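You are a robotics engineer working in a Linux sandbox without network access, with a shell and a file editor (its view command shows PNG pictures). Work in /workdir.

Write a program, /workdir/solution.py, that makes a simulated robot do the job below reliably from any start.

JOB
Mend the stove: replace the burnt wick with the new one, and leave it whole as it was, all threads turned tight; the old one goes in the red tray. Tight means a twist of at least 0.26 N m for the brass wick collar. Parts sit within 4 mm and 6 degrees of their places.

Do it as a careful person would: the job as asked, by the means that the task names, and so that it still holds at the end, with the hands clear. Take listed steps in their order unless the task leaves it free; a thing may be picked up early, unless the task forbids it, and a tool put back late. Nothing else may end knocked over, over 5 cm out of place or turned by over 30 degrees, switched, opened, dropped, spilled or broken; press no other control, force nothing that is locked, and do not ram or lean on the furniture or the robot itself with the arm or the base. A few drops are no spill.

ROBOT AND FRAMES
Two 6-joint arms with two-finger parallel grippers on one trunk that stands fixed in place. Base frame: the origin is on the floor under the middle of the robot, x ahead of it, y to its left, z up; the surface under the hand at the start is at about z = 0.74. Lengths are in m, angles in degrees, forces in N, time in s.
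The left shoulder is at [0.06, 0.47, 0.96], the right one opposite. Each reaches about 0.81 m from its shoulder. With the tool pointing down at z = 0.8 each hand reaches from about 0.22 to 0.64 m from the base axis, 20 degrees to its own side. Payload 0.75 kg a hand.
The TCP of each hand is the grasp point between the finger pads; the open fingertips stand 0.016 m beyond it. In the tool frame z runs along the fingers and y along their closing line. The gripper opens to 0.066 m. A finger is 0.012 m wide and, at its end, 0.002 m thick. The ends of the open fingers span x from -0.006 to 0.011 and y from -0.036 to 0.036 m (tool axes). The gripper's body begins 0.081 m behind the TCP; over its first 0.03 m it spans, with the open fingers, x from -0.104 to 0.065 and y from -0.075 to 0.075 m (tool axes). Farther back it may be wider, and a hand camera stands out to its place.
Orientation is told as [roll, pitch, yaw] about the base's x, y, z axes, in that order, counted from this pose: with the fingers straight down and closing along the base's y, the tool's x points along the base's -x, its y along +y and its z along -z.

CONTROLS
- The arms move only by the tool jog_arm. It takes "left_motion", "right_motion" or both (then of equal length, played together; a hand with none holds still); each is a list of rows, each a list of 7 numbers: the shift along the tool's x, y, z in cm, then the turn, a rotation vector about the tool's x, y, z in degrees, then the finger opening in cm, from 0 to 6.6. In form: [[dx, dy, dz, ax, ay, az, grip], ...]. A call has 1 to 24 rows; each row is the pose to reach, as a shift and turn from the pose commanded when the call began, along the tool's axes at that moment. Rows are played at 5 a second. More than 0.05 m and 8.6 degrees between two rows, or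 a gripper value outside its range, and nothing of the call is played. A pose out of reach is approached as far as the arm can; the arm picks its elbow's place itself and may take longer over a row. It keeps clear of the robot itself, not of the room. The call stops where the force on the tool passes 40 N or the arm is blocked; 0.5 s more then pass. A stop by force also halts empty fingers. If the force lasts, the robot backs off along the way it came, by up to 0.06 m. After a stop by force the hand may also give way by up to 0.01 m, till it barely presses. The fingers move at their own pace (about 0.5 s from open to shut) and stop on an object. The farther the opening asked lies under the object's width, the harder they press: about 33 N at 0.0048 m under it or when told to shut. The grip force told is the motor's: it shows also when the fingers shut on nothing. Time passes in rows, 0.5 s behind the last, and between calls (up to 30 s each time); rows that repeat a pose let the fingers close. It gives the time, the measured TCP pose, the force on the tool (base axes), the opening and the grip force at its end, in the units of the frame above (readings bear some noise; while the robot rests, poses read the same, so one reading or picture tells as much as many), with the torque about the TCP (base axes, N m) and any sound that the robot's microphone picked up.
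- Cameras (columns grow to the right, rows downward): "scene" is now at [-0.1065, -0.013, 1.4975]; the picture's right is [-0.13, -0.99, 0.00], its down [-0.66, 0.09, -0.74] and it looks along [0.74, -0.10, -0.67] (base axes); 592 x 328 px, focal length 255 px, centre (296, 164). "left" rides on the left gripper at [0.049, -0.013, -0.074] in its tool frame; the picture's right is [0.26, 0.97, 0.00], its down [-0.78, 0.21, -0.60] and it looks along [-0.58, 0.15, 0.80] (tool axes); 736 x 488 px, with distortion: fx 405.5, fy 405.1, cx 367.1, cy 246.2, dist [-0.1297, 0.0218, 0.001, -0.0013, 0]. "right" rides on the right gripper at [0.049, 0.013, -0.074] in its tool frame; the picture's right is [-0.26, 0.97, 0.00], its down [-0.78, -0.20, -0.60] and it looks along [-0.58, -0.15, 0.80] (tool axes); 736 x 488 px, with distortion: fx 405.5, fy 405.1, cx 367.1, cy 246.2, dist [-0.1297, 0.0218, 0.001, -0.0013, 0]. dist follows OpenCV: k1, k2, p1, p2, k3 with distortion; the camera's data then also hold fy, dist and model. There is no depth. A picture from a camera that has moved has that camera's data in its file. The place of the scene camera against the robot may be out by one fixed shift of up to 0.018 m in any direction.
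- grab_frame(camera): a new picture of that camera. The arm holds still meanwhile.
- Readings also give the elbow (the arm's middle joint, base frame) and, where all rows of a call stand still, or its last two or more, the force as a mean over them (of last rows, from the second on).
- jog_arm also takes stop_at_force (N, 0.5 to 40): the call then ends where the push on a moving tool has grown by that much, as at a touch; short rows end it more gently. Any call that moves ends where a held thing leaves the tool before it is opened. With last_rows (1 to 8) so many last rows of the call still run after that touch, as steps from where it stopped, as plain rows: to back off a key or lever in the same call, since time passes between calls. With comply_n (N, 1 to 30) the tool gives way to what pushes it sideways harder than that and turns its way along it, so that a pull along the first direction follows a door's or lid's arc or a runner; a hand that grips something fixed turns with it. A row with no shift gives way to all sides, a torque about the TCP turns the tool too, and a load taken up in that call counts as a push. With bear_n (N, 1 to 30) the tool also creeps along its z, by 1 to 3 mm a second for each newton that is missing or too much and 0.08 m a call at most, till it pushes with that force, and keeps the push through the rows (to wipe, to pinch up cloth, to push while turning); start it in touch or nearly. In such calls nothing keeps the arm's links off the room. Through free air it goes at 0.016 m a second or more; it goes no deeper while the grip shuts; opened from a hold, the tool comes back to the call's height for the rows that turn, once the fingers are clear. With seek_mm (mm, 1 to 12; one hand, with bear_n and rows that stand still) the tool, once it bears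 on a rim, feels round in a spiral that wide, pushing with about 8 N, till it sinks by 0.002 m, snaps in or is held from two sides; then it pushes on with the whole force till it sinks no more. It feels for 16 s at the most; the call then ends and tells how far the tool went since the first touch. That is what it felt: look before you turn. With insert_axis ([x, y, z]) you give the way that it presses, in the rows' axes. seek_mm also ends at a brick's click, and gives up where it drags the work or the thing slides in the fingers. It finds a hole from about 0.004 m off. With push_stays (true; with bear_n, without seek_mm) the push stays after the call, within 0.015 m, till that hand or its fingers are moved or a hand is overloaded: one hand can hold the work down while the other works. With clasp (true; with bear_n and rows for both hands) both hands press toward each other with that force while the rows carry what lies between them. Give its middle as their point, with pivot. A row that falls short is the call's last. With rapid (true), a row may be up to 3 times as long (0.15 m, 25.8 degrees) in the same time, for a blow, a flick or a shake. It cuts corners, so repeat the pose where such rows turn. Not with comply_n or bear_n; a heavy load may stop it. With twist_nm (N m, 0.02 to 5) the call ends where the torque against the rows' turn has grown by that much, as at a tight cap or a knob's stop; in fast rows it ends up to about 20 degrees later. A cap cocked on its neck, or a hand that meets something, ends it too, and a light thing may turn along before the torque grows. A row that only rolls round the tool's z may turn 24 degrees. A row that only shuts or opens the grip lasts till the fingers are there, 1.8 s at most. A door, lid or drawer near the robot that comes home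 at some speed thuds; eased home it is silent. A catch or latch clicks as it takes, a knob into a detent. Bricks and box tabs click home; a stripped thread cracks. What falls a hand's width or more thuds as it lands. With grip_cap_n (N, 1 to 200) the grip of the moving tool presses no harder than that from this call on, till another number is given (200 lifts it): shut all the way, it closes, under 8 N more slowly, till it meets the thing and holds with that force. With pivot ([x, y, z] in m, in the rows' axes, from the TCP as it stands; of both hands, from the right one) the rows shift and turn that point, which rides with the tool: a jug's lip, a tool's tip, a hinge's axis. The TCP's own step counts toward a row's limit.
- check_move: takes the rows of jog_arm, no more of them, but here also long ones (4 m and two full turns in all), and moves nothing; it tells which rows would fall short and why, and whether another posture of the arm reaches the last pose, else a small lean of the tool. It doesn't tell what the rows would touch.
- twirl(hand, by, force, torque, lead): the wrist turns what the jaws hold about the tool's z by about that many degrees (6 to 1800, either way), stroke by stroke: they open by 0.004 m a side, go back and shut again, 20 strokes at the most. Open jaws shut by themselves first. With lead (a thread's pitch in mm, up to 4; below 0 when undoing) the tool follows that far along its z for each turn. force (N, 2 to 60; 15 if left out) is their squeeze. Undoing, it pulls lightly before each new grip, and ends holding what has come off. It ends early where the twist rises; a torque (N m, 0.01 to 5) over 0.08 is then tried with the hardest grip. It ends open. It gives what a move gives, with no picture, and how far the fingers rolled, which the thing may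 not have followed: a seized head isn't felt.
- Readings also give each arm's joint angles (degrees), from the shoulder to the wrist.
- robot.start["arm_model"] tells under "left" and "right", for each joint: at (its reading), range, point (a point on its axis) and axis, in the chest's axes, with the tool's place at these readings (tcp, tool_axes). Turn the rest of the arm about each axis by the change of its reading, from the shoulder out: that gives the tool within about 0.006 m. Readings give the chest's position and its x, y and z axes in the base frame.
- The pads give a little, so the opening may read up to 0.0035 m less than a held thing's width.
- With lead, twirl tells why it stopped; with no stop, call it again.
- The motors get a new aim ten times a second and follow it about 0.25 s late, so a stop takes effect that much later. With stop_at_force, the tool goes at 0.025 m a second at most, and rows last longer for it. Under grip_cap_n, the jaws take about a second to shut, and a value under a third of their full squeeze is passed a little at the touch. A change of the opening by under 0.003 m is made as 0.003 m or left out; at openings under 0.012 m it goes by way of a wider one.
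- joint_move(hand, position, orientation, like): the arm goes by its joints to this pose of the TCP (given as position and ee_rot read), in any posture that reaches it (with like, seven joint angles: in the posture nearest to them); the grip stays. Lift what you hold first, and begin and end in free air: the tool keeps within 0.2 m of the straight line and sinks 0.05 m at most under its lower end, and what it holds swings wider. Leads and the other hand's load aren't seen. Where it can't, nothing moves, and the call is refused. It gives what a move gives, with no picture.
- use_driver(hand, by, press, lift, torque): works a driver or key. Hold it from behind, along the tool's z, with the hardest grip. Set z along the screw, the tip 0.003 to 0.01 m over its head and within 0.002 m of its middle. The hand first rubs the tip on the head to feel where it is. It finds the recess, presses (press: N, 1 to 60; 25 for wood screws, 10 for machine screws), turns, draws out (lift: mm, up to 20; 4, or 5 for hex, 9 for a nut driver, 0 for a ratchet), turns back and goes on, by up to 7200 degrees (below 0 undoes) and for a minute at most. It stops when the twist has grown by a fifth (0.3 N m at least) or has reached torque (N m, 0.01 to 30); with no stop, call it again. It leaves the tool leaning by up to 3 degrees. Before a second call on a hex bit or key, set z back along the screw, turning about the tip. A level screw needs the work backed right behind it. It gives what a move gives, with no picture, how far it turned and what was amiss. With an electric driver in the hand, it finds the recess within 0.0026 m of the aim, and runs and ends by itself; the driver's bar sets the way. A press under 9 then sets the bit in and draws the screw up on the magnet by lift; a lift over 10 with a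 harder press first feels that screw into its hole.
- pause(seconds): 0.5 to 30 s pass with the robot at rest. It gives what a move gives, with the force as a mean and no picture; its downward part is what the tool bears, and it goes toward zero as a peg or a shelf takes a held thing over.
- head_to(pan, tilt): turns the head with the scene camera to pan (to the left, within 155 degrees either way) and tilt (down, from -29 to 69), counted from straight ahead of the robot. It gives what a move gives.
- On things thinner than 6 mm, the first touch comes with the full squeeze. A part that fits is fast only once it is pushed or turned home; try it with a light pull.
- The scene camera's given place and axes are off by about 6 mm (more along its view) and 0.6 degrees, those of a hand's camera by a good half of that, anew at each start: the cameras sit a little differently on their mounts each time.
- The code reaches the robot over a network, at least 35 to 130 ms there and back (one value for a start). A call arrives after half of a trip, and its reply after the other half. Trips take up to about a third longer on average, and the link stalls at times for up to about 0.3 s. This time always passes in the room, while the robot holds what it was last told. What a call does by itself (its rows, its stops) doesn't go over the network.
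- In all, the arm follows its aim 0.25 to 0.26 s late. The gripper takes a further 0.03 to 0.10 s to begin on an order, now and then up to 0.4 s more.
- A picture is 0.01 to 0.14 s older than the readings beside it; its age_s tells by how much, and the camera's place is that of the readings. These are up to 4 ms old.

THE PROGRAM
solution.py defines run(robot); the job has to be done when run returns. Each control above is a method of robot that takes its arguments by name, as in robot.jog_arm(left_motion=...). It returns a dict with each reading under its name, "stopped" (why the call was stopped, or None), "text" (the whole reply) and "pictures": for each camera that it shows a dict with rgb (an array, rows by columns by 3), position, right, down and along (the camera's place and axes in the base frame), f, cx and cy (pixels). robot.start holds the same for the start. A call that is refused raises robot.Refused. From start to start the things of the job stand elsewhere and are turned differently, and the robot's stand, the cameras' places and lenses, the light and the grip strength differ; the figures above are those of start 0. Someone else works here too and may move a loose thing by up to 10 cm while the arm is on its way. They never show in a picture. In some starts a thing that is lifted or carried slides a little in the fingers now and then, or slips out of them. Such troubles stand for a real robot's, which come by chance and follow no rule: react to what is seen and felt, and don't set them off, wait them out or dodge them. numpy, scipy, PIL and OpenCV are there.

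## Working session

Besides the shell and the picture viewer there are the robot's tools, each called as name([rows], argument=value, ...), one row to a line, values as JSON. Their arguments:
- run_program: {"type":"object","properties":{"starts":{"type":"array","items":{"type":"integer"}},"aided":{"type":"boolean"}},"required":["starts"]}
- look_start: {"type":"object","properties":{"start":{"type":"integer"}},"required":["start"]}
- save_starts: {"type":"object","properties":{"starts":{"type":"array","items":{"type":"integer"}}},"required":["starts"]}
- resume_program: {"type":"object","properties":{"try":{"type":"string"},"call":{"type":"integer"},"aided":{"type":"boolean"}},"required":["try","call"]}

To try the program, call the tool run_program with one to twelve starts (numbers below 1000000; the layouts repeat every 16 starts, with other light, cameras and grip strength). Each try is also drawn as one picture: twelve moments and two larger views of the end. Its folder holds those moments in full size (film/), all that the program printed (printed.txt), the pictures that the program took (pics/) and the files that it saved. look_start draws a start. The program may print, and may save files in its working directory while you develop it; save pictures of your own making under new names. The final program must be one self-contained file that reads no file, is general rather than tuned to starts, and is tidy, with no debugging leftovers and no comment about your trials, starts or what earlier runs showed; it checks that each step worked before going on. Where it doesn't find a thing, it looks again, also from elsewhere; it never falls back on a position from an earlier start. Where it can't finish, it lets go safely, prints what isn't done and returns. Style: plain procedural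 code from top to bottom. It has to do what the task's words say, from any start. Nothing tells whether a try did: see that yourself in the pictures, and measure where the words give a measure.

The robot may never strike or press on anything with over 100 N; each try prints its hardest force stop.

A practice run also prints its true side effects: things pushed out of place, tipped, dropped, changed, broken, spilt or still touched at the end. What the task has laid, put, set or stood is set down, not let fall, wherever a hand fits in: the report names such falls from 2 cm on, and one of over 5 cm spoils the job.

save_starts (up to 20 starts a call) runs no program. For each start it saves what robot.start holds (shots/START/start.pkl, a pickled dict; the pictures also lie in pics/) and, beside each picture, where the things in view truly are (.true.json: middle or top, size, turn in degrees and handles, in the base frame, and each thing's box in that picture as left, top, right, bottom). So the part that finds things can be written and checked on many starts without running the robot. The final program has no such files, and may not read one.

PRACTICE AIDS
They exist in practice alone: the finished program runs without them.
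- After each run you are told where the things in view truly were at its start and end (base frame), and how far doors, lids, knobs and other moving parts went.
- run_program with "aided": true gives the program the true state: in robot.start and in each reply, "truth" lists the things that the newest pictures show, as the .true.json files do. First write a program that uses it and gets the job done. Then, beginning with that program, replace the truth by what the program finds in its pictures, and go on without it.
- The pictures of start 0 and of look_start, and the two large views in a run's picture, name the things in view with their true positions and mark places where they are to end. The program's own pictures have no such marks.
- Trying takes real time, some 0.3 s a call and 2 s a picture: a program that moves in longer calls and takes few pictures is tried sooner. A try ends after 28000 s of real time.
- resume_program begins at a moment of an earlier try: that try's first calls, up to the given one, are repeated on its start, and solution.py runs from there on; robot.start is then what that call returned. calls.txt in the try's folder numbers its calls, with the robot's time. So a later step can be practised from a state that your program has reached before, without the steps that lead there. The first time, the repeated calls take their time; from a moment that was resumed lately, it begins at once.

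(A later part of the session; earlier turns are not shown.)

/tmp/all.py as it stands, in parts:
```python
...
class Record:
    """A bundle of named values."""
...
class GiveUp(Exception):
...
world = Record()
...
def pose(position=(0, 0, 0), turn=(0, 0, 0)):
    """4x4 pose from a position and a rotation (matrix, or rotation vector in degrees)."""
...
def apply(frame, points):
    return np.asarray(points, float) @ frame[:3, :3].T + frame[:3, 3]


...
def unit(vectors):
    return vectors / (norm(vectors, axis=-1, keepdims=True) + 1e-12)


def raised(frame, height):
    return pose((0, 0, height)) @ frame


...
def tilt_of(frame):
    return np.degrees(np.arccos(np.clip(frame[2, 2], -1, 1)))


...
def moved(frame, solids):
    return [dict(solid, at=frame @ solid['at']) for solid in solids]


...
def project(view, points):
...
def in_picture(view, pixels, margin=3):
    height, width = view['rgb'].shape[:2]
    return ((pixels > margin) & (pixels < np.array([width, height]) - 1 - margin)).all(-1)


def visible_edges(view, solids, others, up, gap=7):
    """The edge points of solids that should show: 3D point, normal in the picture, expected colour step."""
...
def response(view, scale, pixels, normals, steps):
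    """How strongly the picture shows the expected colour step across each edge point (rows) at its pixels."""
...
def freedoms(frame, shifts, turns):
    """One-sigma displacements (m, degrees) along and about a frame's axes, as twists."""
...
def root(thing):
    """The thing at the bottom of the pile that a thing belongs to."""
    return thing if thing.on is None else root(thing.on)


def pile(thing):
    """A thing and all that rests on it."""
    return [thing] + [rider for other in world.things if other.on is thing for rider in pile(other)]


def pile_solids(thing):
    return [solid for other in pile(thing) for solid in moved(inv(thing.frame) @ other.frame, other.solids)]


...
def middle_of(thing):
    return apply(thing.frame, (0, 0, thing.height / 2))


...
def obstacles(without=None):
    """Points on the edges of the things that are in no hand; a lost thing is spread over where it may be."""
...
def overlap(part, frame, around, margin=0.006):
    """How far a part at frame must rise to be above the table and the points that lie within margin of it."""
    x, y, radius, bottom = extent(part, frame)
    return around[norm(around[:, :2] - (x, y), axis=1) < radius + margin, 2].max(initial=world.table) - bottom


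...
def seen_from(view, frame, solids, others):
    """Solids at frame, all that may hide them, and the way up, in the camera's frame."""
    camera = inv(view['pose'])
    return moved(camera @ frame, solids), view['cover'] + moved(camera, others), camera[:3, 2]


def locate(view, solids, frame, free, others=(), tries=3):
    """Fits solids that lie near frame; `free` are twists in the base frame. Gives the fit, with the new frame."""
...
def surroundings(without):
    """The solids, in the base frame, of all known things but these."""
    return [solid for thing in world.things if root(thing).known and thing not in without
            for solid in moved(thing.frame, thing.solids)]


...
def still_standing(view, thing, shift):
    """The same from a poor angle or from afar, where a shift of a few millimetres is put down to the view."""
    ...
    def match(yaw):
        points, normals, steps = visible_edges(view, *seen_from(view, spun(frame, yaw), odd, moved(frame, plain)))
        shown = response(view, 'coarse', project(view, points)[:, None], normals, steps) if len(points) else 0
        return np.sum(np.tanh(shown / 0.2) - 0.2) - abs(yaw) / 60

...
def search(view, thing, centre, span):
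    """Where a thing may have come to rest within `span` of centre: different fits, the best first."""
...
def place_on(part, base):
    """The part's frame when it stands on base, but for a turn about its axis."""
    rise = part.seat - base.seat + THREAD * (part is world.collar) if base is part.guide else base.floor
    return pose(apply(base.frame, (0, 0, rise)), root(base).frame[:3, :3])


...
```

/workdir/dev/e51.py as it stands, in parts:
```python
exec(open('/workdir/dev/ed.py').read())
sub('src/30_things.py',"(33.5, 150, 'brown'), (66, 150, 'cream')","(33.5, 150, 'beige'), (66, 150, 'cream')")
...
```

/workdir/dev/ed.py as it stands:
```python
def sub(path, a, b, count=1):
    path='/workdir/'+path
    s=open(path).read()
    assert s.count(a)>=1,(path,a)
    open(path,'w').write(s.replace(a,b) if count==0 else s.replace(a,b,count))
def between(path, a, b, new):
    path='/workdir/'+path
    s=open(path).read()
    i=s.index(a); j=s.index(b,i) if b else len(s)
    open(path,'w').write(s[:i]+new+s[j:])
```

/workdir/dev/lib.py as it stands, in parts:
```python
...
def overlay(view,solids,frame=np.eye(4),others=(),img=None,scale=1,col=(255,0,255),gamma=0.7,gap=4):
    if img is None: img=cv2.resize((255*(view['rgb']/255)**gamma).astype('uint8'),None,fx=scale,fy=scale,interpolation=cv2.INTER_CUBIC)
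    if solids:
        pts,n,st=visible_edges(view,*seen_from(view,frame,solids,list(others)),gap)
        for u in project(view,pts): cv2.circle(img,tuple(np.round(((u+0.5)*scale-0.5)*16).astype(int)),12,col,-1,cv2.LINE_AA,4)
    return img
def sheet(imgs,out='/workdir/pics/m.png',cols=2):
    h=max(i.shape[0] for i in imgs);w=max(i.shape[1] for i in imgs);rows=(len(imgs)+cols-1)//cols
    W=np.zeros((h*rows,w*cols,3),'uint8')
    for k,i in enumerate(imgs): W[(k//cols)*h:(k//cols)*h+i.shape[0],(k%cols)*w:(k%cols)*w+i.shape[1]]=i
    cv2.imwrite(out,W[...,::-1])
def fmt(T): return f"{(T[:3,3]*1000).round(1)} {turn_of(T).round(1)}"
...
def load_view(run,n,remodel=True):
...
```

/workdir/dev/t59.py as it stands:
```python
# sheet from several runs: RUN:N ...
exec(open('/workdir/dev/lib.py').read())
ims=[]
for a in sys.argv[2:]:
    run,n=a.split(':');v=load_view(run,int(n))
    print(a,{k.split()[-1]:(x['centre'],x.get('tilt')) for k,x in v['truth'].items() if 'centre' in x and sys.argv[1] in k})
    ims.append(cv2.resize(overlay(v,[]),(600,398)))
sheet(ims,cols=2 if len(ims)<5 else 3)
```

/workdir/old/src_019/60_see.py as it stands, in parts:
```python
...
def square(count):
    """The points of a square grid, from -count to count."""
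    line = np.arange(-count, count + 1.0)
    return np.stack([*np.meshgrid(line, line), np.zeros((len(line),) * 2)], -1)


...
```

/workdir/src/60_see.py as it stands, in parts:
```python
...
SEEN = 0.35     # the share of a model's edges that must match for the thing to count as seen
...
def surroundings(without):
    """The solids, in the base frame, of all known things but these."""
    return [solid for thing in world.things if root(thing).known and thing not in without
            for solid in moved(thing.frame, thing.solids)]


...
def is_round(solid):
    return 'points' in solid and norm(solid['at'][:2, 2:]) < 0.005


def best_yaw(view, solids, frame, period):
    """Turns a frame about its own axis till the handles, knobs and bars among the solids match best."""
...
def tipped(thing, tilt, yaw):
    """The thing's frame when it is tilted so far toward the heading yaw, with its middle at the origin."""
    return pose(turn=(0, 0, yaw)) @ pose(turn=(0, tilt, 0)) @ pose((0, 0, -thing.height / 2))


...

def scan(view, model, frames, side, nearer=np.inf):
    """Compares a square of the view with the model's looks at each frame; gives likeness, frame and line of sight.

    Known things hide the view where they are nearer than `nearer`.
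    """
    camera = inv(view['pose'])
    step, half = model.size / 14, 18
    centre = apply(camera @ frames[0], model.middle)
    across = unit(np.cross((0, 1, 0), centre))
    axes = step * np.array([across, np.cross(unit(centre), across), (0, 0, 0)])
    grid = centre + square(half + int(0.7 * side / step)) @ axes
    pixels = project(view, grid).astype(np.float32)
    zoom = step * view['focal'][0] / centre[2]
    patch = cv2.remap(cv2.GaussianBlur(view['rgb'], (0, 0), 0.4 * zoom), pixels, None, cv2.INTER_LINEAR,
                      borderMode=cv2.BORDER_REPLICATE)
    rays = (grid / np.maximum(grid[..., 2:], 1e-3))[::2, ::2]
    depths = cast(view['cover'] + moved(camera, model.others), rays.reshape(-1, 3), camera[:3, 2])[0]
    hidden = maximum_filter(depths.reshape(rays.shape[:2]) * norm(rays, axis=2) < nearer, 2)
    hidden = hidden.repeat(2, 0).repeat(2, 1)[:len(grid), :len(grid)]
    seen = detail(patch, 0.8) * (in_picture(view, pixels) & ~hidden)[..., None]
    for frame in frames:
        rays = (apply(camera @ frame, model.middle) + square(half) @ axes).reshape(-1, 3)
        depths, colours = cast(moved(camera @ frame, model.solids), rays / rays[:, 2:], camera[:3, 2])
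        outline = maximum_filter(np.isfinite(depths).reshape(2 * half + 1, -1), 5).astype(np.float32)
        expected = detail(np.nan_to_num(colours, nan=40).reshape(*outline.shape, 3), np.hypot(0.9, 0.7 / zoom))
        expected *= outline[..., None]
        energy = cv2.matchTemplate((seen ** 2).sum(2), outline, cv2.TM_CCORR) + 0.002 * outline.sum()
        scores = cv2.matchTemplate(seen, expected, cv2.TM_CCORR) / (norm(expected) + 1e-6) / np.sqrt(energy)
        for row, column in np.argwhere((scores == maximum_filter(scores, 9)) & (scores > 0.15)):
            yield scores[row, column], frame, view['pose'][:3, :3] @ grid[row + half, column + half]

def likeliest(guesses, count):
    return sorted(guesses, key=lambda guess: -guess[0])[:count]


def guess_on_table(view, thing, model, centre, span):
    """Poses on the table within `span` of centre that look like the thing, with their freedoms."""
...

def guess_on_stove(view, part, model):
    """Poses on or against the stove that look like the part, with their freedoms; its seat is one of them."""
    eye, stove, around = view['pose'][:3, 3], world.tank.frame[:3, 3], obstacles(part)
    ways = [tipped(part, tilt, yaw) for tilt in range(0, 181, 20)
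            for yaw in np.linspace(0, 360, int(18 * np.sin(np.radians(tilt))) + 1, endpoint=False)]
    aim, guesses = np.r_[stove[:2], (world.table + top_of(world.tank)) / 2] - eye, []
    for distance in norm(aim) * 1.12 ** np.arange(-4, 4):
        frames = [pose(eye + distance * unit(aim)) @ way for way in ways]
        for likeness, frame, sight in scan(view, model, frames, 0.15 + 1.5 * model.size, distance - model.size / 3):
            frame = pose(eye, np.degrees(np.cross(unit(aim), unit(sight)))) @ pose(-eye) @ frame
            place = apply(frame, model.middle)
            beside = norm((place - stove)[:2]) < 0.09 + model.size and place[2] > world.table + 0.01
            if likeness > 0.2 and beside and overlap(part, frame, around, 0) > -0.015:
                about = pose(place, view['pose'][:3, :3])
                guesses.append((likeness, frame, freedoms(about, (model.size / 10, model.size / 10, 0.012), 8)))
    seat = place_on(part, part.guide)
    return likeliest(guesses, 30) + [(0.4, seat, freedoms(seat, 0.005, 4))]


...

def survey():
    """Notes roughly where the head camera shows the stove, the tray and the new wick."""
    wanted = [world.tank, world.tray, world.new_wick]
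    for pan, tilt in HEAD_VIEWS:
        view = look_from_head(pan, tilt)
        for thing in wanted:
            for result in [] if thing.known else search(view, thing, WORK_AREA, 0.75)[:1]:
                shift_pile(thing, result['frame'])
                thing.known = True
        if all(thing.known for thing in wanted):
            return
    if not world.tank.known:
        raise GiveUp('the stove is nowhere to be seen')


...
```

View /workdir/pics/m.png

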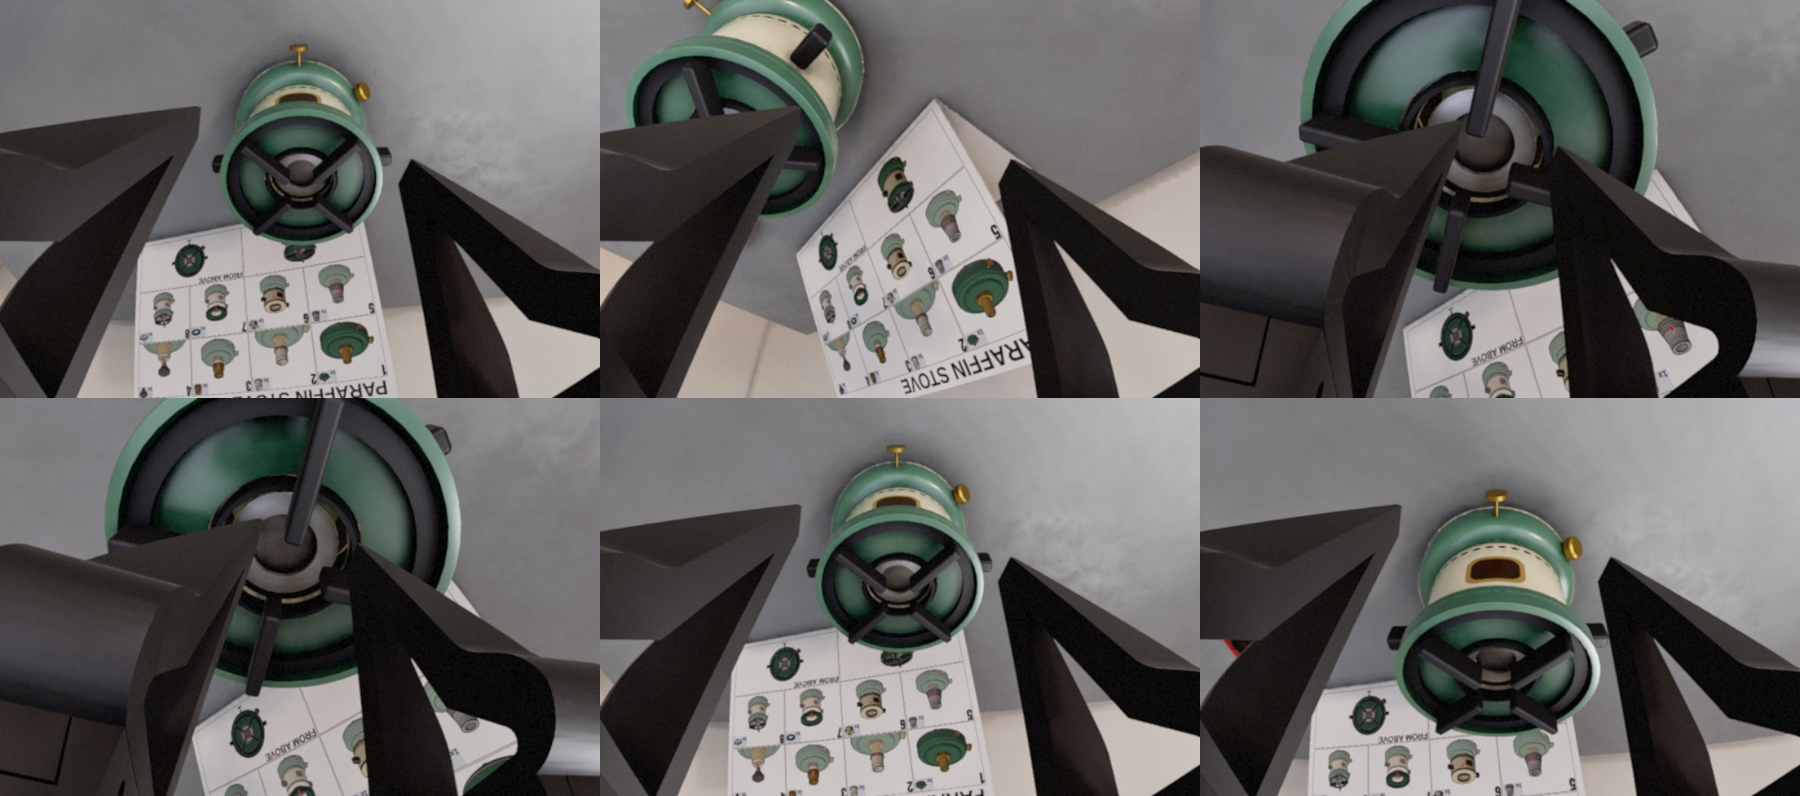

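```bash
cd /workdir; export OMP_NUM_THREADS=1 OPENBLAS_NUM_THREADS=1; cat > dev/t60.py <<'E'
exec(open('/workdir/dev/lib.py').read())
def matchmap(v,solids,frame,others,scale=1.3):
    s,o,up=seen_from(v,frame,solids,others)
    points,normals,steps=visible_edges(v,s,o,up)
    px=project(v,points);offs=np.linspace(-2,2,13)
    prof=response(v,'fine',px[:,None]+offs[:,None]*normals[:,None],normals,steps)
    b=prof.max(1);st=np.clip((b-0.03)/0.15,0,1)
    img=overlay(v,[],scale=scale)
    for u,s_ in zip(px,st): cv2.circle(img,tuple(np.round(((u+0.5)*scale-0.5)*16).astype(int)),32,(int(255*(1-s_)),int(255*s_),0),-1,cv2.LINE_AA,4)
    return img
if __name__=='__main__':
  ims=[]
  for a in sys.argv[2:]:
    run,n=a.split(':');v=load_view(run,int(n))
    th=next(t for t in world.things if sys.argv[1] in t.name)
    fr=place_on(th,th.guide) if not th.known else th.frame
    r=locate(v,th.solids,fr,freedoms(pose(middle_of(th) if th.known else fr[:3,3]),0.003,3),surroundings([th]))
    print(a,r['share'],r['count'],fmt(r['frame']))
    ims.append(matchmap(v,th.solids,r['frame'],surroundings([th])))
  sheet(ims)
E
python dev/t60.py rest 025_start36:95 025_start36:96 025_start36:100 025_start36:93; grep -h "observe(.,pan rest" runs/024_*/dbg.txt runs/025_*/dbg.txt | grep -o "sh [0-9.]*" | sort | awk '{printf "%s ",$2}'
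```

```text
025_start36:95 0.48893279635366793 39.114623708293436 [547.3 294.2 898.9] [-1.3  0.  -4. ]
025_start36:96 0.6400258387492757 57.60232548743481 [548.  296.  899.3] [-1.1  0.3 -4.1]
025_start36:100 0.5802199276490573 45.257154356626465 [547.4 296.3 899.1] [-0.1  0.5 -4.6]
025_start36:93 0.39362370766527566 41.33048930485394 [547.1 300.8 897.9] [-1.4  7.7 -3.8]
0.23 0.33 0.37 0.38 0.38 0.38 0.39 0.39 0.39 0.39 0.40 0.41 0.42 0.42 0.43 0.45 0.45 0.45 0.45 0.45 0.47 0.48 0.48 0.48 0.48 0.49 0.49 0.51 0.51 0.52 0.53 0.53 0.53 0.54 0.54 0.55 0.56 0.57 0.58 0.59 0.59 0.60 0.62 0.63 0.65 0.66 0.67 0.68 0.71 0.74 0.76 0.76 0.77 0.77 0.77 0.78 0.78 0.79 0.79 0.80 0.80 0.81 0.81 0.81 0.82 0.82 0.82 0.83 0.83 0.83 0.83 0.84 0.84 0.84 0.84 0.84 0.85 0.85 0.85 0.85 0.85 0.86 0.86 0.86 0.87 0.87 0.87 0.87 0.87 0.88 0.88 0.89 0.89 0.89 0.91 
```

View /workdir/pics/m.png

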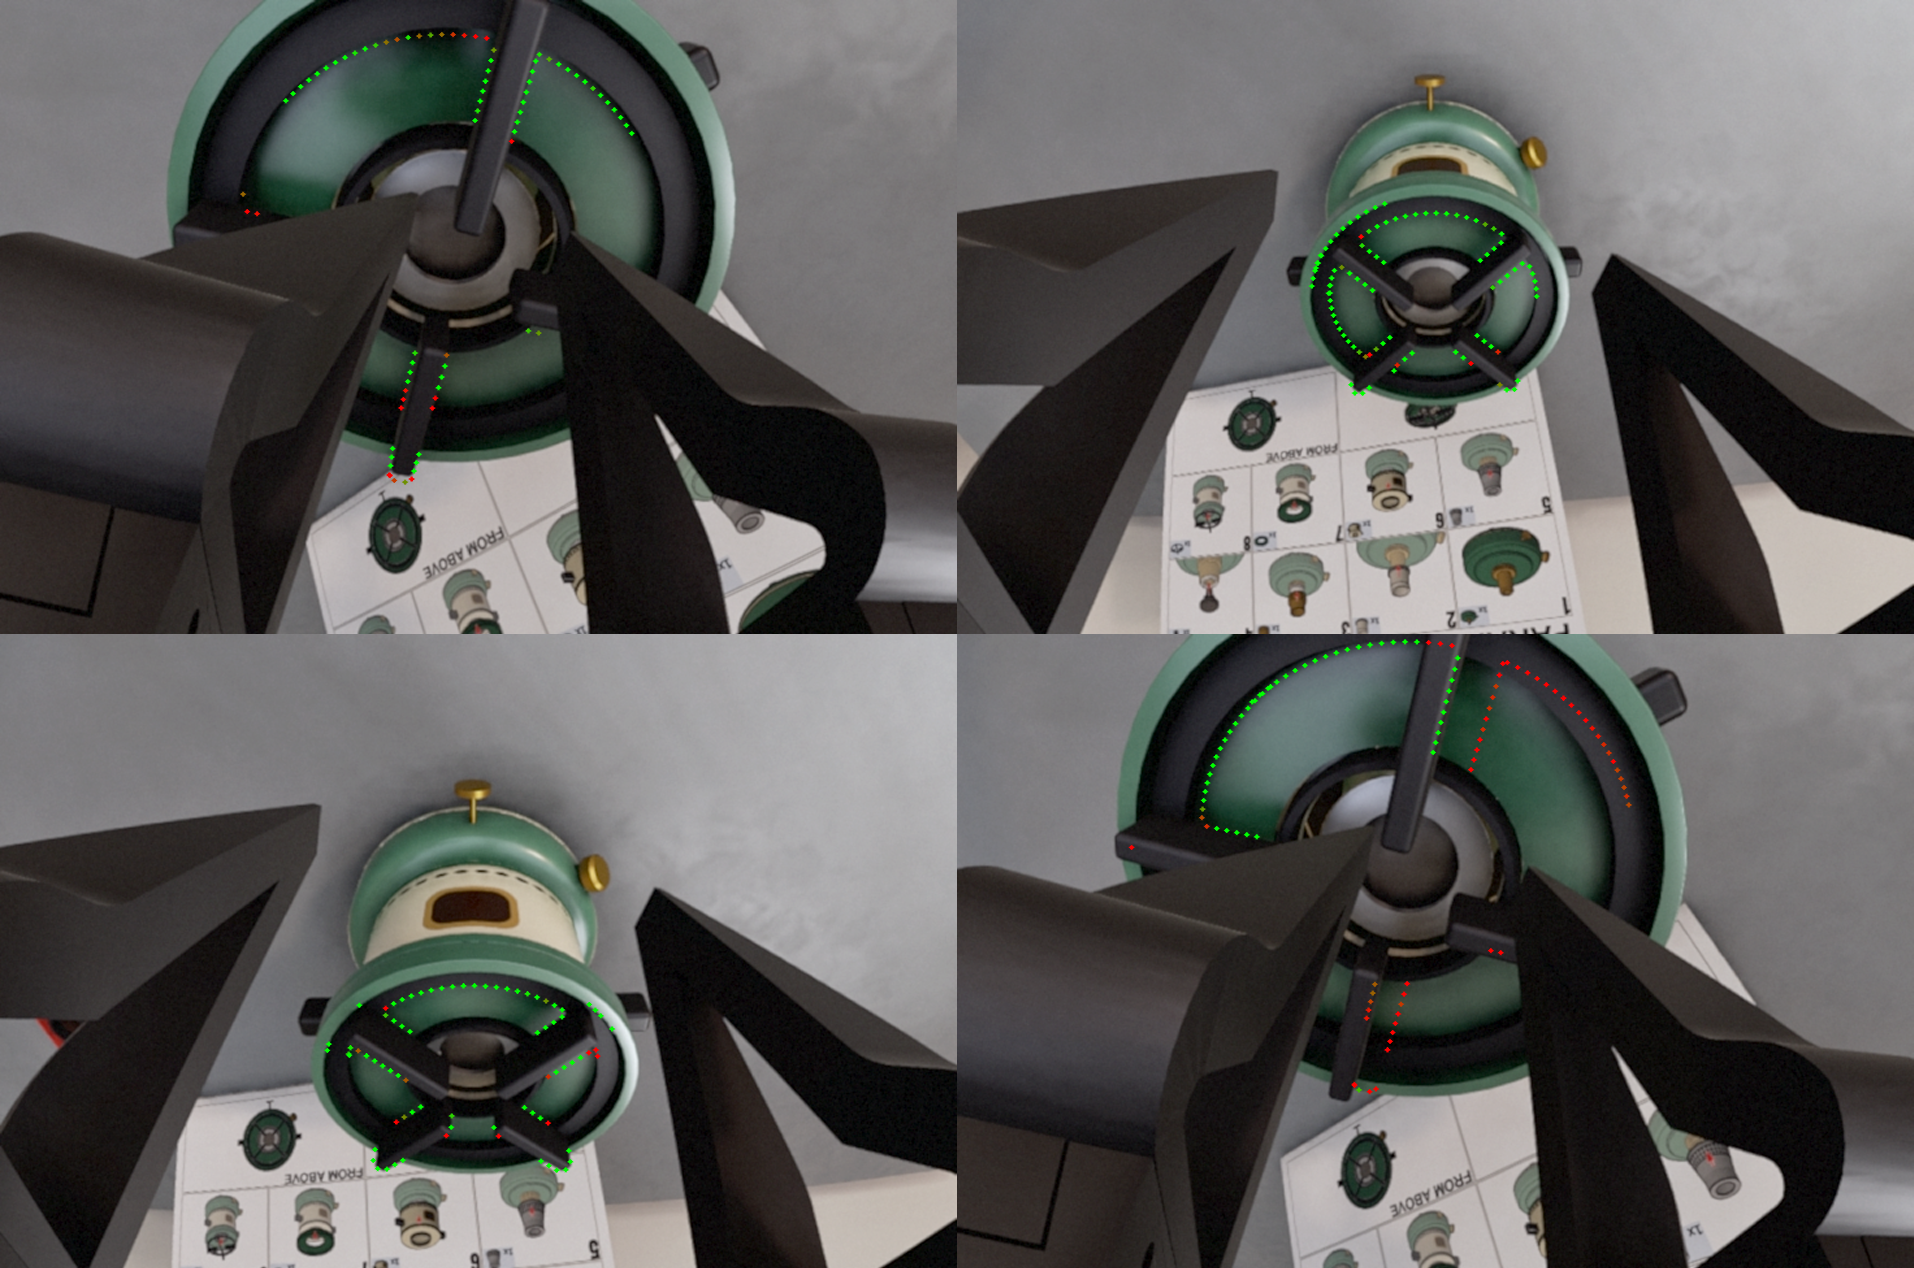

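```bash
cd /workdir; export OMP_NUM_THREADS=1 OPENBLAS_NUM_THREADS=1; cat > dev/t61.py <<'E'
# list searches for fallen parts with hand cameras
import glob,re,pickle,os
TN={'burnt wick':'burnt wick','new wick':'new wick','wick collar':'collar','flame spreader':'spreader','burner cone':'cone','chimney':'chimney','top plate':'top plate','pan rest':'pan rest'}
out=[]
for f in sorted(glob.glob('/workdir/runs/02[0-9]_*/dbg.txt')+glob.glob('/workdir/runs/01[89]_*/dbg.txt')):
    run=f.split('/')[-2];L=open(f).read().split('\n');ep=0
    for i,l in enumerate(L):
        if re.match(r'\s*find\(',l): ep=i
        m=re.match(r'\s*search\(\.,([a-z ]+),\.,([\d.]+)\)',l)
        if m and m.group(1) in TN and ep:
            j=next(j for j in range(i,0,-1) if re.match(r'\s*look \d+',L[j]));n,h=L[j].split()[1:3]
            if h=='scene': continue
            n2=None
            for k in range(i+1,min(i+5,len(L))):
                if 'look_again' in L[k]: n2=int(L[k-1].split()[1])
            if os.path.exists(f'/workdir/runs/{run}/v/{int(n):03d}.pkl'): out.append((run,ep,m.group(1),int(n),n2,float(m.group(2))))
pickle.dump(out,open('/workdir/dev/searches.pkl','wb'))
from itertools import groupby
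for k,g in groupby(out,lambda x:x[:3]):
    g=list(g);d=pickle.load(open(f'/workdir/runs/{k[0]}/v/{g[0][3]:03d}.pkl','rb'))
    t=[(x['centre'],x.get('tilt')) for n,x in d['truth'].items() if TN[k[2]] in n and 'centre' in x and 'goal' not in n]
    print(k[0],k[2],[(x[3],x[4]) for x in g][:4],len(g),t[:1])
E
python dev/t61.py
```

```text
019_start12 top plate [(13, None), (16, None), (17, None), (18, None)] 11 [([0.548, 0.15, 0.902], 0)]
019_start15 top plate [(12, None)] 1 [([0.628, 0.458, 0.75], 180)]
019_start2 burner cone [(18, None), (20, None), (22, None), (23, None)] 5 [([0.55, 0.249, 0.844], 0)]
019_start4 burnt wick [(41, None)] 1 [([0.335, 0.086, 0.763], 0)]
019_start9 burner cone [(63, None)] 1 [([0.388, 0.04, 0.781], 0)]
019_start9 top plate [(71, None)] 1 [([0.626, 0.632, 0.75], 0)]
021_start0 pan rest [(16, 17)] 1 [([0.631, 0.474, 0.754], 0)]
021_start0 pan rest [(23, 24)] 1 [([0.331, -0.057, 0.754], 180)]
021_start1 top plate [(23, 24)] 1 []
021_start2 chimney [(24, 25)] 1 [([0.306, 0.676, 0.794], 0)]
021_start7 flame spreader [(33, 34)] 1 []
021_start8 new wick [(17, 18)] 1 [([0.342, 0.0, 0.763], 180)]
021_start9 wick collar [(42, 43)] 1 []
022_start2 chimney [(29, None), (32, None), (33, None), (34, None)] 15 [([0.361, -0.077, 0.794], 180)]
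022_start3 burner cone [(30, 31)] 1 [([0.295, -0.055, 0.781], 180)]
023_start12 wick collar [(32, 33)] 1 [([0.542, 0.144, 0.835], 0)]
023_start15 chimney [(15, 16)] 1 [([0.57, 0.257, 0.853], 9)]
023_start5 burner cone [(54, 55)] 1 [([0.371, 0.273, 0.781], 0)]
023_start9 pan rest [(9, 10)] 1 [([0.55, 0.2, 0.913], 0)]
023_start9 chimney [(61, None)] 1 [([0.42, 0.681, 0.794], 0)]
024_start19 pan rest [(69, 70)] 1 [([0.542, 0.474, 0.754], 0)]
024_start20 chimney [(67, None)] 1 [([0.401, 0.77, 0.794], 0)]
024_start21 wick collar [(40, None)] 1 [([0.472, 0.421, 0.765], 0)]
024_start23 pan rest [(67, 68)] 1 [([0.513, 0.469, 0.754], 0)]
024_start25 top plate [(65, None)] 1 [([0.699, 0.689, 0.75], 0)]
025_start28 chimney [(15, 16)] 1 [([0.55, 0.149, 0.85], 0)]
025_start28 burner cone [(64, 65)] 1 [([0.461, 0.358, 0.781], 0)]
025_start28 top plate [(80, 81)] 1 [([0.548, 0.144, 0.91], 7)]
025_start29 pan rest [(9, 10), (13, 14), (15, 16)] 3 [([0.549, 0.25, 0.913], 0)]
025_start29 pan rest [(18, 19), (22, 23), (24, 25)] 3 [([0.546, 0.25, 0.913], 0)]
025_start29 pan rest [(85, 86)] 1 [([0.59, 0.53, 0.754], 0)]
025_start30 top plate [(12, 13)] 1 [([0.626, 0.739, 0.75], 0)]
025_start30 chimney [(15, 16)] 1 [([0.524, 0.309, 0.853], 8)]
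025_start30 burnt wick [(36, 37)] 1 [([0.551, 0.299, 0.838], 0)]
025_start30 chimney [(64, None)] 1 [([0.396, 0.637, 0.794], 0)]
025_start30 top plate [(71, 72)] 1 [([0.624, 0.735, 0.75], 0)]
025_start31 pan rest [(9, 10)] 1 [([0.515, 0.698, 0.754], 0)]
025_start31 burnt wick [(36, 37)] 1 [([0.507, 0.142, 0.762], 95)]
025_start31 burner cone [(70, 71)] 1 [([0.601, 0.253, 0.844], 0)]
025_start31 top plate [(79, 80)] 1 [([0.599, 0.254, 0.902], 0)]
025_start32 top plate [(12, 13), (15, None), (16, None), (18, None)] 19 [([0.657, 0.333, 0.764], 170)]
025_start33 wick collar [(30, 31)] 1 [([0.537, 0.248, 0.862], 36)]
025_start33 new wick [(40, 41), (43, 44), (45, 46)] 3 [([0.558, 0.135, 0.762], 95)]
025_start34 pan rest [(9, 10), (13, 14)] 2 [([0.551, 0.252, 0.913], 0)]
025_start34 top plate [(19, 20)] 1 [([0.549, 0.251, 0.902], 0)]
025_start34 chimney [(68, None), (71, None), (72, None), (73, None)] 15 [([0.526, 0.606, 0.799], 170)]
025_start35 top plate [(12, 13)] 1 [([0.55, 0.2, 0.902], 0)]
025_start35 burnt wick [(36, 37), (39, None), (40, None), (42, None)] 19 [([0.546, 0.002, 0.766], 95)]
025_start36 chimney [(15, 16)] 1 [([0.543, 0.272, 0.853], 8)]
025_start36 flame spreader [(25, 26), (28, 29), (30, None), (32, None)] 7 [([0.435, 0.409, 0.755], 63)]
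025_start36 wick collar [(47, 48)] 1 [([0.407, 0.283, 0.765], 0)]
025_start36 pan rest [(91, 92)] 1 [([0.544, 0.299, 0.913], 0)]
025_start36 pan rest [(96, 97), (100, 101), (102, 103), (104, 105)] 15 [([0.545, 0.299, 0.913], 0)]
025_start37 pan rest [(9, 10)] 1 [([0.362, 0.246, 0.754], 0)]
025_start37 top plate [(12, 13)] 1 [([0.56, 0.475, 0.75], 0)]
025_start37 flame spreader [(52, 53)] 1 [([0.458, 0.359, 0.755], 63)]
025_start37 chimney [(62, None)] 1 [([0.389, 0.788, 0.794], 0)]
025_start37 top plate [(69, 70)] 1 [([0.601, 0.5, 0.75], 180)]
025_start38 chimney [(15, 16)] 1 [([0.543, 0.205, 0.854], 3)]
025_start38 burner cone [(22, 23)] 1 [([0.448, 0.366, 0.781], 0)]
025_start38 wick collar [(33, 34)] 1 [([0.55, 0.2, 0.835], 0)]
025_start38 top plate [(75, 76)] 1 [([0.616, 0.683, 0.75], 0)]
025_start39 burnt wick [(33, 34)] 1 [([0.55, 0.25, 0.838], 0)]
025_start39 new wick [(40, 41)] 1 [([0.463, 0.085, 0.763], 0)]
```

```bash
cd /workdir; export OMP_NUM_THREADS=1 OPENBLAS_NUM_THREADS=1; rm -rf src_025; cp -r src src_025; cat > dev/t62.py <<'E'
# offline eval of search (stage 1) on saved views;  args: half(0/1) [filter]
exec(open('/workdir/dev/lib.py').read())
TN={'burnt wick':'burnt wick','new wick':'new wick','wick collar':'collar','flame spreader':'spreader','burner cone':'cone','chimney':'chimney','top plate':'top plate','pan rest':'pan rest'}
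S=pickle.load(open('/workdir/dev/searches.pkl','rb'))
from itertools import groupby
cases=[]
for k,g in groupby(S,lambda x:x[:3]):
    g=list(g)
    if k[0]<'021' : continue
    cases+=[(x,i) for i,x in enumerate(g[:3])]
def setup(x,i):
    run,ep,name,n,n2,span=x
    v=load_view(run,n);th=next(t for t in world.things if t.name==name)
    t=[(np.array(y['centre']),y.get('tilt')) for m,y in v['truth'].items() if TN[name] in m and 'centre' in y and 'goal' not in m]
    if not t or not th.fallen: return None
    eye,ax=v['pose'][:3,3],v['pose'][:3,2]
    place=middle_of(th);place[2]=max(place[2],world.table+th.height/2)
    if norm(np.cross(place-eye,ax))>0.02: place=eye+ax*(world.table+th.height/2-eye[2])/ax[2]
    still_standing(v,world.tank,0.006)
    return v,th,place,span,t[0]
def err(th,fr,t): return norm(apply(fr,(0,0,th.height/2))-t[0])*1000,tilt_of(fr)-t[1]
if __name__=='__main__':
  for j,(x,i) in enumerate(cases):
    if j%2!=int(sys.argv[1]) and sys.argv[1]!='2' or (len(sys.argv)>2 and not any(a in f'{x[0]}:{x[3]}' for a in sys.argv[2:])): continue
    s=setup(x,i)
    if not s: continue
    v,th,place,span,t=s
    if not in_picture(v,project(v,apply(inv(v['pose']),t[0])),0): continue
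    t0=time.time();R=search(v,th,place,span)
    E=[err(th,r['frame'],t) for r in R]
    rank=next((k for k,e in enumerate(E) if e[0]<16 and abs(e[1])<13),None)
    print(f"{x[0]}:{x[3]} {th.name[-8:]} tilt {t[1]} d {norm((t[0]-place)[:2])*100:.0f} rank {rank} {time.time()-t0:.0f}s ",' | '.join(f"{r['share']:.2f}/{r['likeness']:.2f}/{r['count']:.0f} {e[0]:.0f},{e[1]:.0f}" for r,e in list(zip(R,E))[:max(2,(rank or 0)+1)]),flush=True)
E
(python dev/t62.py 0 > /tmp/a0.txt 2>&1 & python dev/t62.py 1 > /tmp/a1.txt 2>&1; wait); sort /tmp/a0.txt /tmp/a1.txt > dev/search_old.txt; grep -v "rank 0" dev/search_old.txt; grep -c "rank 0" dev/search_old.txt
```

```text
023_start9:9 pan rest tilt 0 d 0 rank 4 6s  0.53/0.50/19 36,85 | 0.50/0.50/21 39,95 | 0.50/0.49/71 59,47 | 0.47/0.48/20 41,93 | 0.54/0.40/48 3,1
025_start29:13 pan rest tilt 0 d 4 rank None 7s  0.58/0.49/20 33,91 | 0.49/0.51/23 154,100
025_start29:15 pan rest tilt 0 d 21 rank 4 7s  0.66/0.50/123 150,93 | 0.64/0.50/132 158,93 | 0.43/0.48/24 157,24 | 0.42/0.48/21 159,34 | 0.50/0.40/14 2,1
025_start29:18 pan rest tilt 0 d 1 rank None 7s  0.73/0.69/127 148,81 | 0.39/0.65/29 137,81
025_start29:22 pan rest tilt 0 d 3 rank None 7s  0.71/0.54/95 155,80 | 0.49/0.50/22 135,80
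025_start29:24 pan rest tilt 0 d 19 rank 3 6s  0.52/0.57/101 164,87 | 0.56/0.48/109 141,93 | 0.58/0.46/108 147,93 | 0.63/0.40/28 7,3
025_start29:9 pan rest tilt 0 d 1 rank None 6s  0.72/0.69/123 148,81 | 0.74/0.67/142 145,81
025_start32:15 op plate tilt 170 d 2 rank None 0s  
025_start32:16 op plate tilt 170 d 2 rank None 0s  
025_start33:40 new wick tilt 95 d 7 rank 2 9s  0.58/0.78/27 14,-13 | 0.46/0.81/24 52,-13 | 0.48/0.71/29 13,-4
025_start34:13 pan rest tilt 0 d 4 rank 2 6s  0.60/0.47/8 56,154 | 0.44/0.49/30 64,23 | 0.52/0.40/25 2,1
025_start34:68 chimney tilt 170 d 30 rank None 7s  
025_start34:71 chimney tilt 170 d 36 rank None 7s  
025_start34:72 chimney tilt 170 d 18 rank None 7s  
025_start34:9 pan rest tilt 0 d 0 rank None 6s  0.71/0.64/101 149,83 | 0.72/0.47/16 39,78
025_start35:36 rnt wick tilt 95 d 4 rank None 9s  0.52/0.40/11 170,28
025_start36:100 pan rest tilt 0 d 3 rank None 6s  0.70/0.53/43 28,84 | 0.61/0.48/27 33,96
025_start36:102 pan rest tilt 0 d 19 rank None 5s  0.59/0.52/152 162,153 | 0.49/0.48/50 150,75
025_start36:25 spreader tilt 63 d 5 rank None 10s  0.46/0.44/19 180,103
025_start36:91 pan rest tilt 0 d 0 rank 4 7s  0.78/0.67/98 138,91 | 0.69/0.53/18 29,70 | 0.64/0.55/24 25,59 | 0.45/0.66/21 139,89 | 0.53/0.55/48 5,9
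025_start36:96 pan rest tilt 0 d 0 rank None 6s  0.76/0.64/94 132,91 | 0.86/0.51/61 161,51
44
```

```bash
cd /workdir; export OMP_NUM_THREADS=1 OPENBLAS_NUM_THREADS=1; cat dev/ed.py; cat > /tmp/e1.py <<'E'
exec(open('/workdir/dev/ed.py').read())
p='/workdir/src/60_see.py'
sub(p,'''    """The solids, in the base frame, of all known things but these."""
    return [solid for thing in world.things if root(thing).known and thing not in without
            for solid in moved(thing.frame, thing.solids)]
''','''    """The solids, in the base frame, of all known things but these; the tray counts only up to its floor."""
    return [solid for thing in world.things if root(thing).known and thing not in without
            for solid in moved(raised(thing.frame, thing.floor and thing.floor - thing.height), thing.solids)]
''')
sub(p,'''def scan(view, model''','''def fan(centre, step, count):
    """A square grid of points, `step` apart, that lie round centre on a sphere about the camera."""
    across = unit(np.cross((0, 1, 0), centre))
    offsets = square(count) @ (step * np.array([across, np.cross(unit(centre), across), (0, 0, 0)]))
    angles = norm(offsets, axis=2, keepdims=True) / norm(centre)
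    return centre * np.cos(angles) + offsets * np.sinc(angles / np.pi)


def scan(view, model''')
sub(p,'''    across = unit(np.cross((0, 1, 0), centre))
    axes = step * np.array([across, np.cross(unit(centre), across), (0, 0, 0)])
    grid = centre + square(half + int(0.7 * side / step)) @ axes
''','''    grid = fan(centre, step, half + int(0.7 * side / step))
''')
sub(p,'''        rays = (apply(camera @ frame, model.middle) + square(half) @ axes).reshape(-1, 3)
''','''        rays = fan(apply(camera @ frame, model.middle), step, half).reshape(-1, 3)
''')
between(p,'def guess_on_stove(','def survey(','''def guess_leaning(view, part, model, centre, span):
    """Poses on or against other things within `span` of centre that look like the part, with their freedoms."""
    eye, around, guesses = view['pose'][:3, 3], obstacles(part), []
    aim, depth = unit(centre - eye), eye[2] - world.table
    ways = [tipped(part, tilt, yaw) for tilt in range(0, 181, 20)
            for yaw in np.linspace(0, 360, int(18 * np.sin(np.radians(tilt))) + 1, endpoint=False)]
    for distance in np.hypot(depth, norm((centre - eye)[:2]) + span) / 1.12 ** np.arange(10):
        frames = [pose(eye + distance * aim) @ way for way in ways]
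        for likeness, frame, sight in scan(view, model, frames, span + model.size, distance - model.size / 3):
            place = eye + sight
            if likeness > 0.25 and place[2] > world.table + 0.01 and cdist([place], around).min() < model.size:
                swing = np.degrees(np.arccos(min(aim @ unit(sight), 1))) * unit(np.cross(aim, sight))
                frame = pose(eye, swing) @ pose(-eye) @ frame
                if overlap(part, frame, around, 0) > -0.015:
                    about = pose(place, view['pose'][:3, :3])
                    guesses.append((likeness, frame, freedoms(about, (model.size / 10, model.size / 10, 0.012), 8)))
    return likeliest(guesses, 30)


def search(view, thing, centre, span):
    """Where a thing may have come to rest within `span` of centre: different fits, the best first."""
    solids = pile_solids(thing)
    top = max((inv(thing.frame) @ other.frame)[2, 3] + other.height for other in pile(thing))
    model = Record(solids=[solid for solid in solids if is_round(solid)] or solids, others=surroundings(pile(thing)),
                   middle=np.array([0, 0, top / 2]), size=np.hypot(thing.radius, top / 2))
    guesses = guess_on_table(view, thing, model, centre, span)
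    if thing.fallen and view['cover']:
        seat = place_on(thing, thing.guide)
        guesses += guess_leaning(view, thing, model, centre, span) + [(0.7, seat, freedoms(seat, 0.004, 3))]
    fits = [dict(locate(view, model.solids, frame, free, model.others, tries=1), likeness=likeness)
            for likeness, frame, free in guesses]
    results = []
    for result in sorted(fits, key=lambda result: -result['share'] - result['likeness']):
        ends = [apply(other['frame'], [(0, 0, 0), (0, 0, 0.05)]) for other in [result] + results]
        new = all(norm(other - ends[0], axis=1).max() > 0.01 for other in ends[1:])
        if new and result['share'] > SEEN and result['count'] > 6 and len(results) < 8:
            results.append(result)
    for result in results if thing.period and thing is not world.tray else []:
        result['frame'] = best_yaw(view, solids, result['frame'], thing.period)
    return results


''')
E
python /tmp/e1.py; cat > /tmp/e2.py <<'E'
exec(open('/workdir/dev/ed.py').read())
sub('/workdir/dev/t62.py','enumerate(g[:3])','enumerate(g)')
sub('/workdir/dev/t62.py',"    t0=time.time();R","    if norm((t[0]-place)[:2])>span+0.03: continue\n    t0=time.time();R")
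E
python /tmp/e2.py; (timeout 570 python dev/t62.py 0 > /tmp/a0.txt 2>&1 & timeout 570 python dev/t62.py 1 > /tmp/a1.txt 2>&1; wait); sort /tmp/a0.txt /tmp/a1.txt > dev/search_new.txt; grep -v "rank 0" dev/search_new.txt; grep -c "rank 0" dev/search_new.txt
```

```text
def sub(path, a, b, count=1):
    path='/workdir/'+path
    s=open(path).read()
    assert s.count(a)>=1,(path,a)
    open(path,'w').write(s.replace(a,b) if count==0 else s.replace(a,b,count))
def between(path, a, b, new):
    path='/workdir/'+path
    s=open(path).read()
    i=s.index(a); j=s.index(b,i) if b else len(s)
    open(path,'w').write(s[:i]+new+s[j:])
023_start9:9 pan rest tilt 0 d 0 rank 4 7s  0.53/0.50/19 36,85 | 0.50/0.50/21 39,95 | 0.50/0.49/71 59,47 | 0.47/0.48/20 41,93 | 0.54/0.40/48 3,1
025_start29:13 pan rest tilt 0 d 4 rank None 6s  0.58/0.49/20 33,91 | 0.49/0.51/23 154,100
025_start29:15 pan rest tilt 0 d 21 rank 4 7s  0.66/0.50/123 150,93 | 0.64/0.50/132 158,93 | 0.43/0.48/24 157,24 | 0.42/0.48/21 159,34 | 0.50/0.40/14 2,1
025_start29:18 pan rest tilt 0 d 1 rank None 6s  0.73/0.69/127 148,81 | 0.39/0.65/29 137,81
025_start29:22 pan rest tilt 0 d 3 rank None 7s  0.71/0.54/95 155,80 | 0.49/0.50/22 135,80
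025_start29:24 pan rest tilt 0 d 19 rank 3 7s  0.52/0.57/101 164,87 | 0.56/0.48/109 141,93 | 0.58/0.46/108 147,93 | 0.63/0.40/28 7,3
025_start29:9 pan rest tilt 0 d 1 rank None 7s  0.72/0.69/123 148,81 | 0.74/0.67/142 145,81
025_start32:15 op plate tilt 170 d 2 rank None 0s  
025_start32:16 op plate tilt 170 d 2 rank None 0s  
025_start33:40 new wick tilt 95 d 7 rank 2 9s  0.58/0.78/27 14,-13 | 0.46/0.81/24 52,-13 | 0.48/0.71/29 13,-4
025_start34:13 pan rest tilt 0 d 4 rank 2 6s  0.60/0.47/8 56,154 | 0.44/0.49/30 64,23 | 0.52/0.40/25 2,1
025_start34:68 chimney tilt 170 d 30 rank None 7s  
025_start34:71 chimney tilt 170 d 36 rank None 8s  
025_start34:72 chimney tilt 170 d 18 rank None 7s  
025_start34:9 pan rest tilt 0 d 0 rank None 6s  0.71/0.64/101 149,83 | 0.72/0.47/16 39,78
025_start35:36 rnt wick tilt 95 d 4 rank None 8s  0.52/0.40/11 170,28
025_start36:100 pan rest tilt 0 d 3 rank None 7s  0.70/0.53/43 28,84 | 0.61/0.48/27 33,96
025_start36:102 pan rest tilt 0 d 19 rank None 6s  0.59/0.52/152 162,153 | 0.49/0.48/50 150,75
025_start36:25 spreader tilt 63 d 5 rank None 10s  0.46/0.44/19 180,103
025_start36:91 pan rest tilt 0 d 0 rank 4 7s  0.78/0.67/98 138,91 | 0.69/0.53/18 29,70 | 0.64/0.55/24 25,59 | 0.45/0.66/21 139,89 | 0.53/0.55/48 5,9
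025_start36:96 pan rest tilt 0 d 0 rank None 7s  0.76/0.64/94 132,91 | 0.86/0.51/61 161,51
44Traceback (most recent call last):
  File "/tmp/e1.py", line 3, in <module>
    sub(p,'''    """The solids, in the base frame, of all known things but these."""
    ~~~^^^^^^^^^^^^^^^^^^^^^^^^^^^^^^^^^^^^^^^^^^^^^^^^^^^^^^^^^^^^^^^^^^^^^^^^^^^^^
        return [solid for thing in world.things if root(thing).known and thing not in without
        ^^^^^^^^^^^^^^^^^^^^^^^^^^^^^^^^^^^^^^^^^^^^^^^^^^^^^^^^^^^^^^^^^^^^^^^^^^^^^^^^^^^^^
    ...<3 lines>...
                for solid in moved(raised(thing.frame, thing.floor and thing.floor - thing.height), thing.solids)]
                ^^^^^^^^^^^^^^^^^^^^^^^^^^^^^^^^^^^^^^^^^^^^^^^^^^^^^^^^^^^^^^^^^^^^^^^^^^^^^^^^^^^^^^^^^^^^^^^^^^
    ''')
    ^^^^
  File "<string>", line 3, in sub
FileNotFoundError: [Errno 2] No such file or directory: '/workdir//workdir/src/60_see.py'
Traceback (most recent call last):
  File "/tmp/e2.py", line 2, in <module>
    sub('/workdir/dev/t62.py','enumerate(g[:3])','enumerate(g)')
    ~~~^^^^^^^^^^^^^^^^^^^^^^^^^^^^^^^^^^^^^^^^^^^^^^^^^^^^^^^^^
  File "<string>", line 3, in sub
FileNotFoundError: [Errno 2] No such file or directory: '/workdir//workdir/dev/t62.py'
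```

```bash
cd /workdir; export OMP_NUM_THREADS=1 OPENBLAS_NUM_THREADS=1; sed -i "s#path='/workdir/'+path#path=path if path[0]=='/' else '/workdir/'+path#" dev/ed.py; python /tmp/e1.py && python /tmp/e2.py && { (timeout 570 python dev/t62.py 0 > /tmp/a0.txt 2>&1 & timeout 570 python dev/t62.py 1 > /tmp/a1.txt 2>&1; wait); sort /tmp/a0.txt /tmp/a1.txt > dev/search_new.txt; grep -v "rank 0" dev/search_new.txt; grep -c "rank 0" dev/search_new.txt; tail -n1 /tmp/a0.txt /tmp/a1.txt; }
```

```text
022_start2:29 chimney tilt 180 d 0 rank 1 8s  0.39/0.70/17 390,-179 | 0.56/0.37/167 3,-1
022_start2:32 chimney tilt 180 d 5 rank 1 9s  0.43/0.70/17 390,-180 | 0.60/0.32/161 2,-1
025_start29:13 pan rest tilt 0 d 4 rank None 5s  0.53/0.50/17 38,90 | 0.48/0.49/22 147,80
025_start29:18 pan rest tilt 0 d 1 rank None 5s  0.66/0.55/16 35,73 | 0.44/0.60/26 26,69
025_start29:9 pan rest tilt 0 d 1 rank 2 7s  0.68/0.58/16 35,74 | 0.47/0.56/18 39,108 | 0.50/0.51/45 3,2
025_start32:12 op plate tilt 170 d 7 rank None 5s  0.39/0.44/53 19,1
025_start32:15 op plate tilt 170 d 2 rank 1 5s  0.76/0.70/8 256,-170 | 0.64/0.42/127 1,-0
025_start32:18 op plate tilt 170 d 2 rank 1 5s  0.74/0.70/8 257,-170 | 0.65/0.42/130 2,-0
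025_start33:40 new wick tilt 95 d 7 rank 1 8s  0.58/0.73/23 43,-2 | 0.53/0.77/19 1,1
025_start34:72 chimney tilt 170 d 18 rank None 8s  
025_start34:77 chimney tilt 170 d 5 rank None 8s  0.50/0.53/115 11,-160
025_start34:9 pan rest tilt 0 d 0 rank 1 6s  0.74/0.49/18 34,74 | 0.45/0.70/29 3,1
025_start35:36 rnt wick tilt 95 d 4 rank None 8s  0.50/0.40/13 140,23
025_start35:44 rnt wick tilt 95 d 4 rank None 8s  0.45/0.37/12 167,25 | 0.40/0.41/11 140,20
025_start36:25 spreader tilt 63 d 5 rank None 9s  
025_start36:32 spreader tilt 63 d 3 rank 1 5s  0.45/0.53/22 86,57 | 0.36/0.60/14 4,1
025_start36:34 spreader tilt 63 d 14 rank None 8s  
025_start36:91 pan rest tilt 0 d 0 rank 2 6s  0.70/0.58/17 32,74 | 0.56/0.65/29 21,70 | 0.49/0.70/41 4,1
52
==> /tmp/a0.txt <==
025_start39:40 new wick tilt 0 d 4 rank 0 8s  0.85/0.80/55 1,0 | 0.69/0.44/22 143,54

==> /tmp/a1.txt <==
025_start39:33 rnt wick tilt 0 d 6 rank 0 8s  0.76/0.70/51 4,1 | 0.48/0.33/35 273,97
```

```bash
cd /workdir; export OMP_NUM_THREADS=1 OPENBLAS_NUM_THREADS=1; python dev/t59.py xx 025_start29:18 025_start34:77 025_start35:36 025_start35:44 025_start36:25 025_start32:12 >/dev/null
```

```text
(no output)
```

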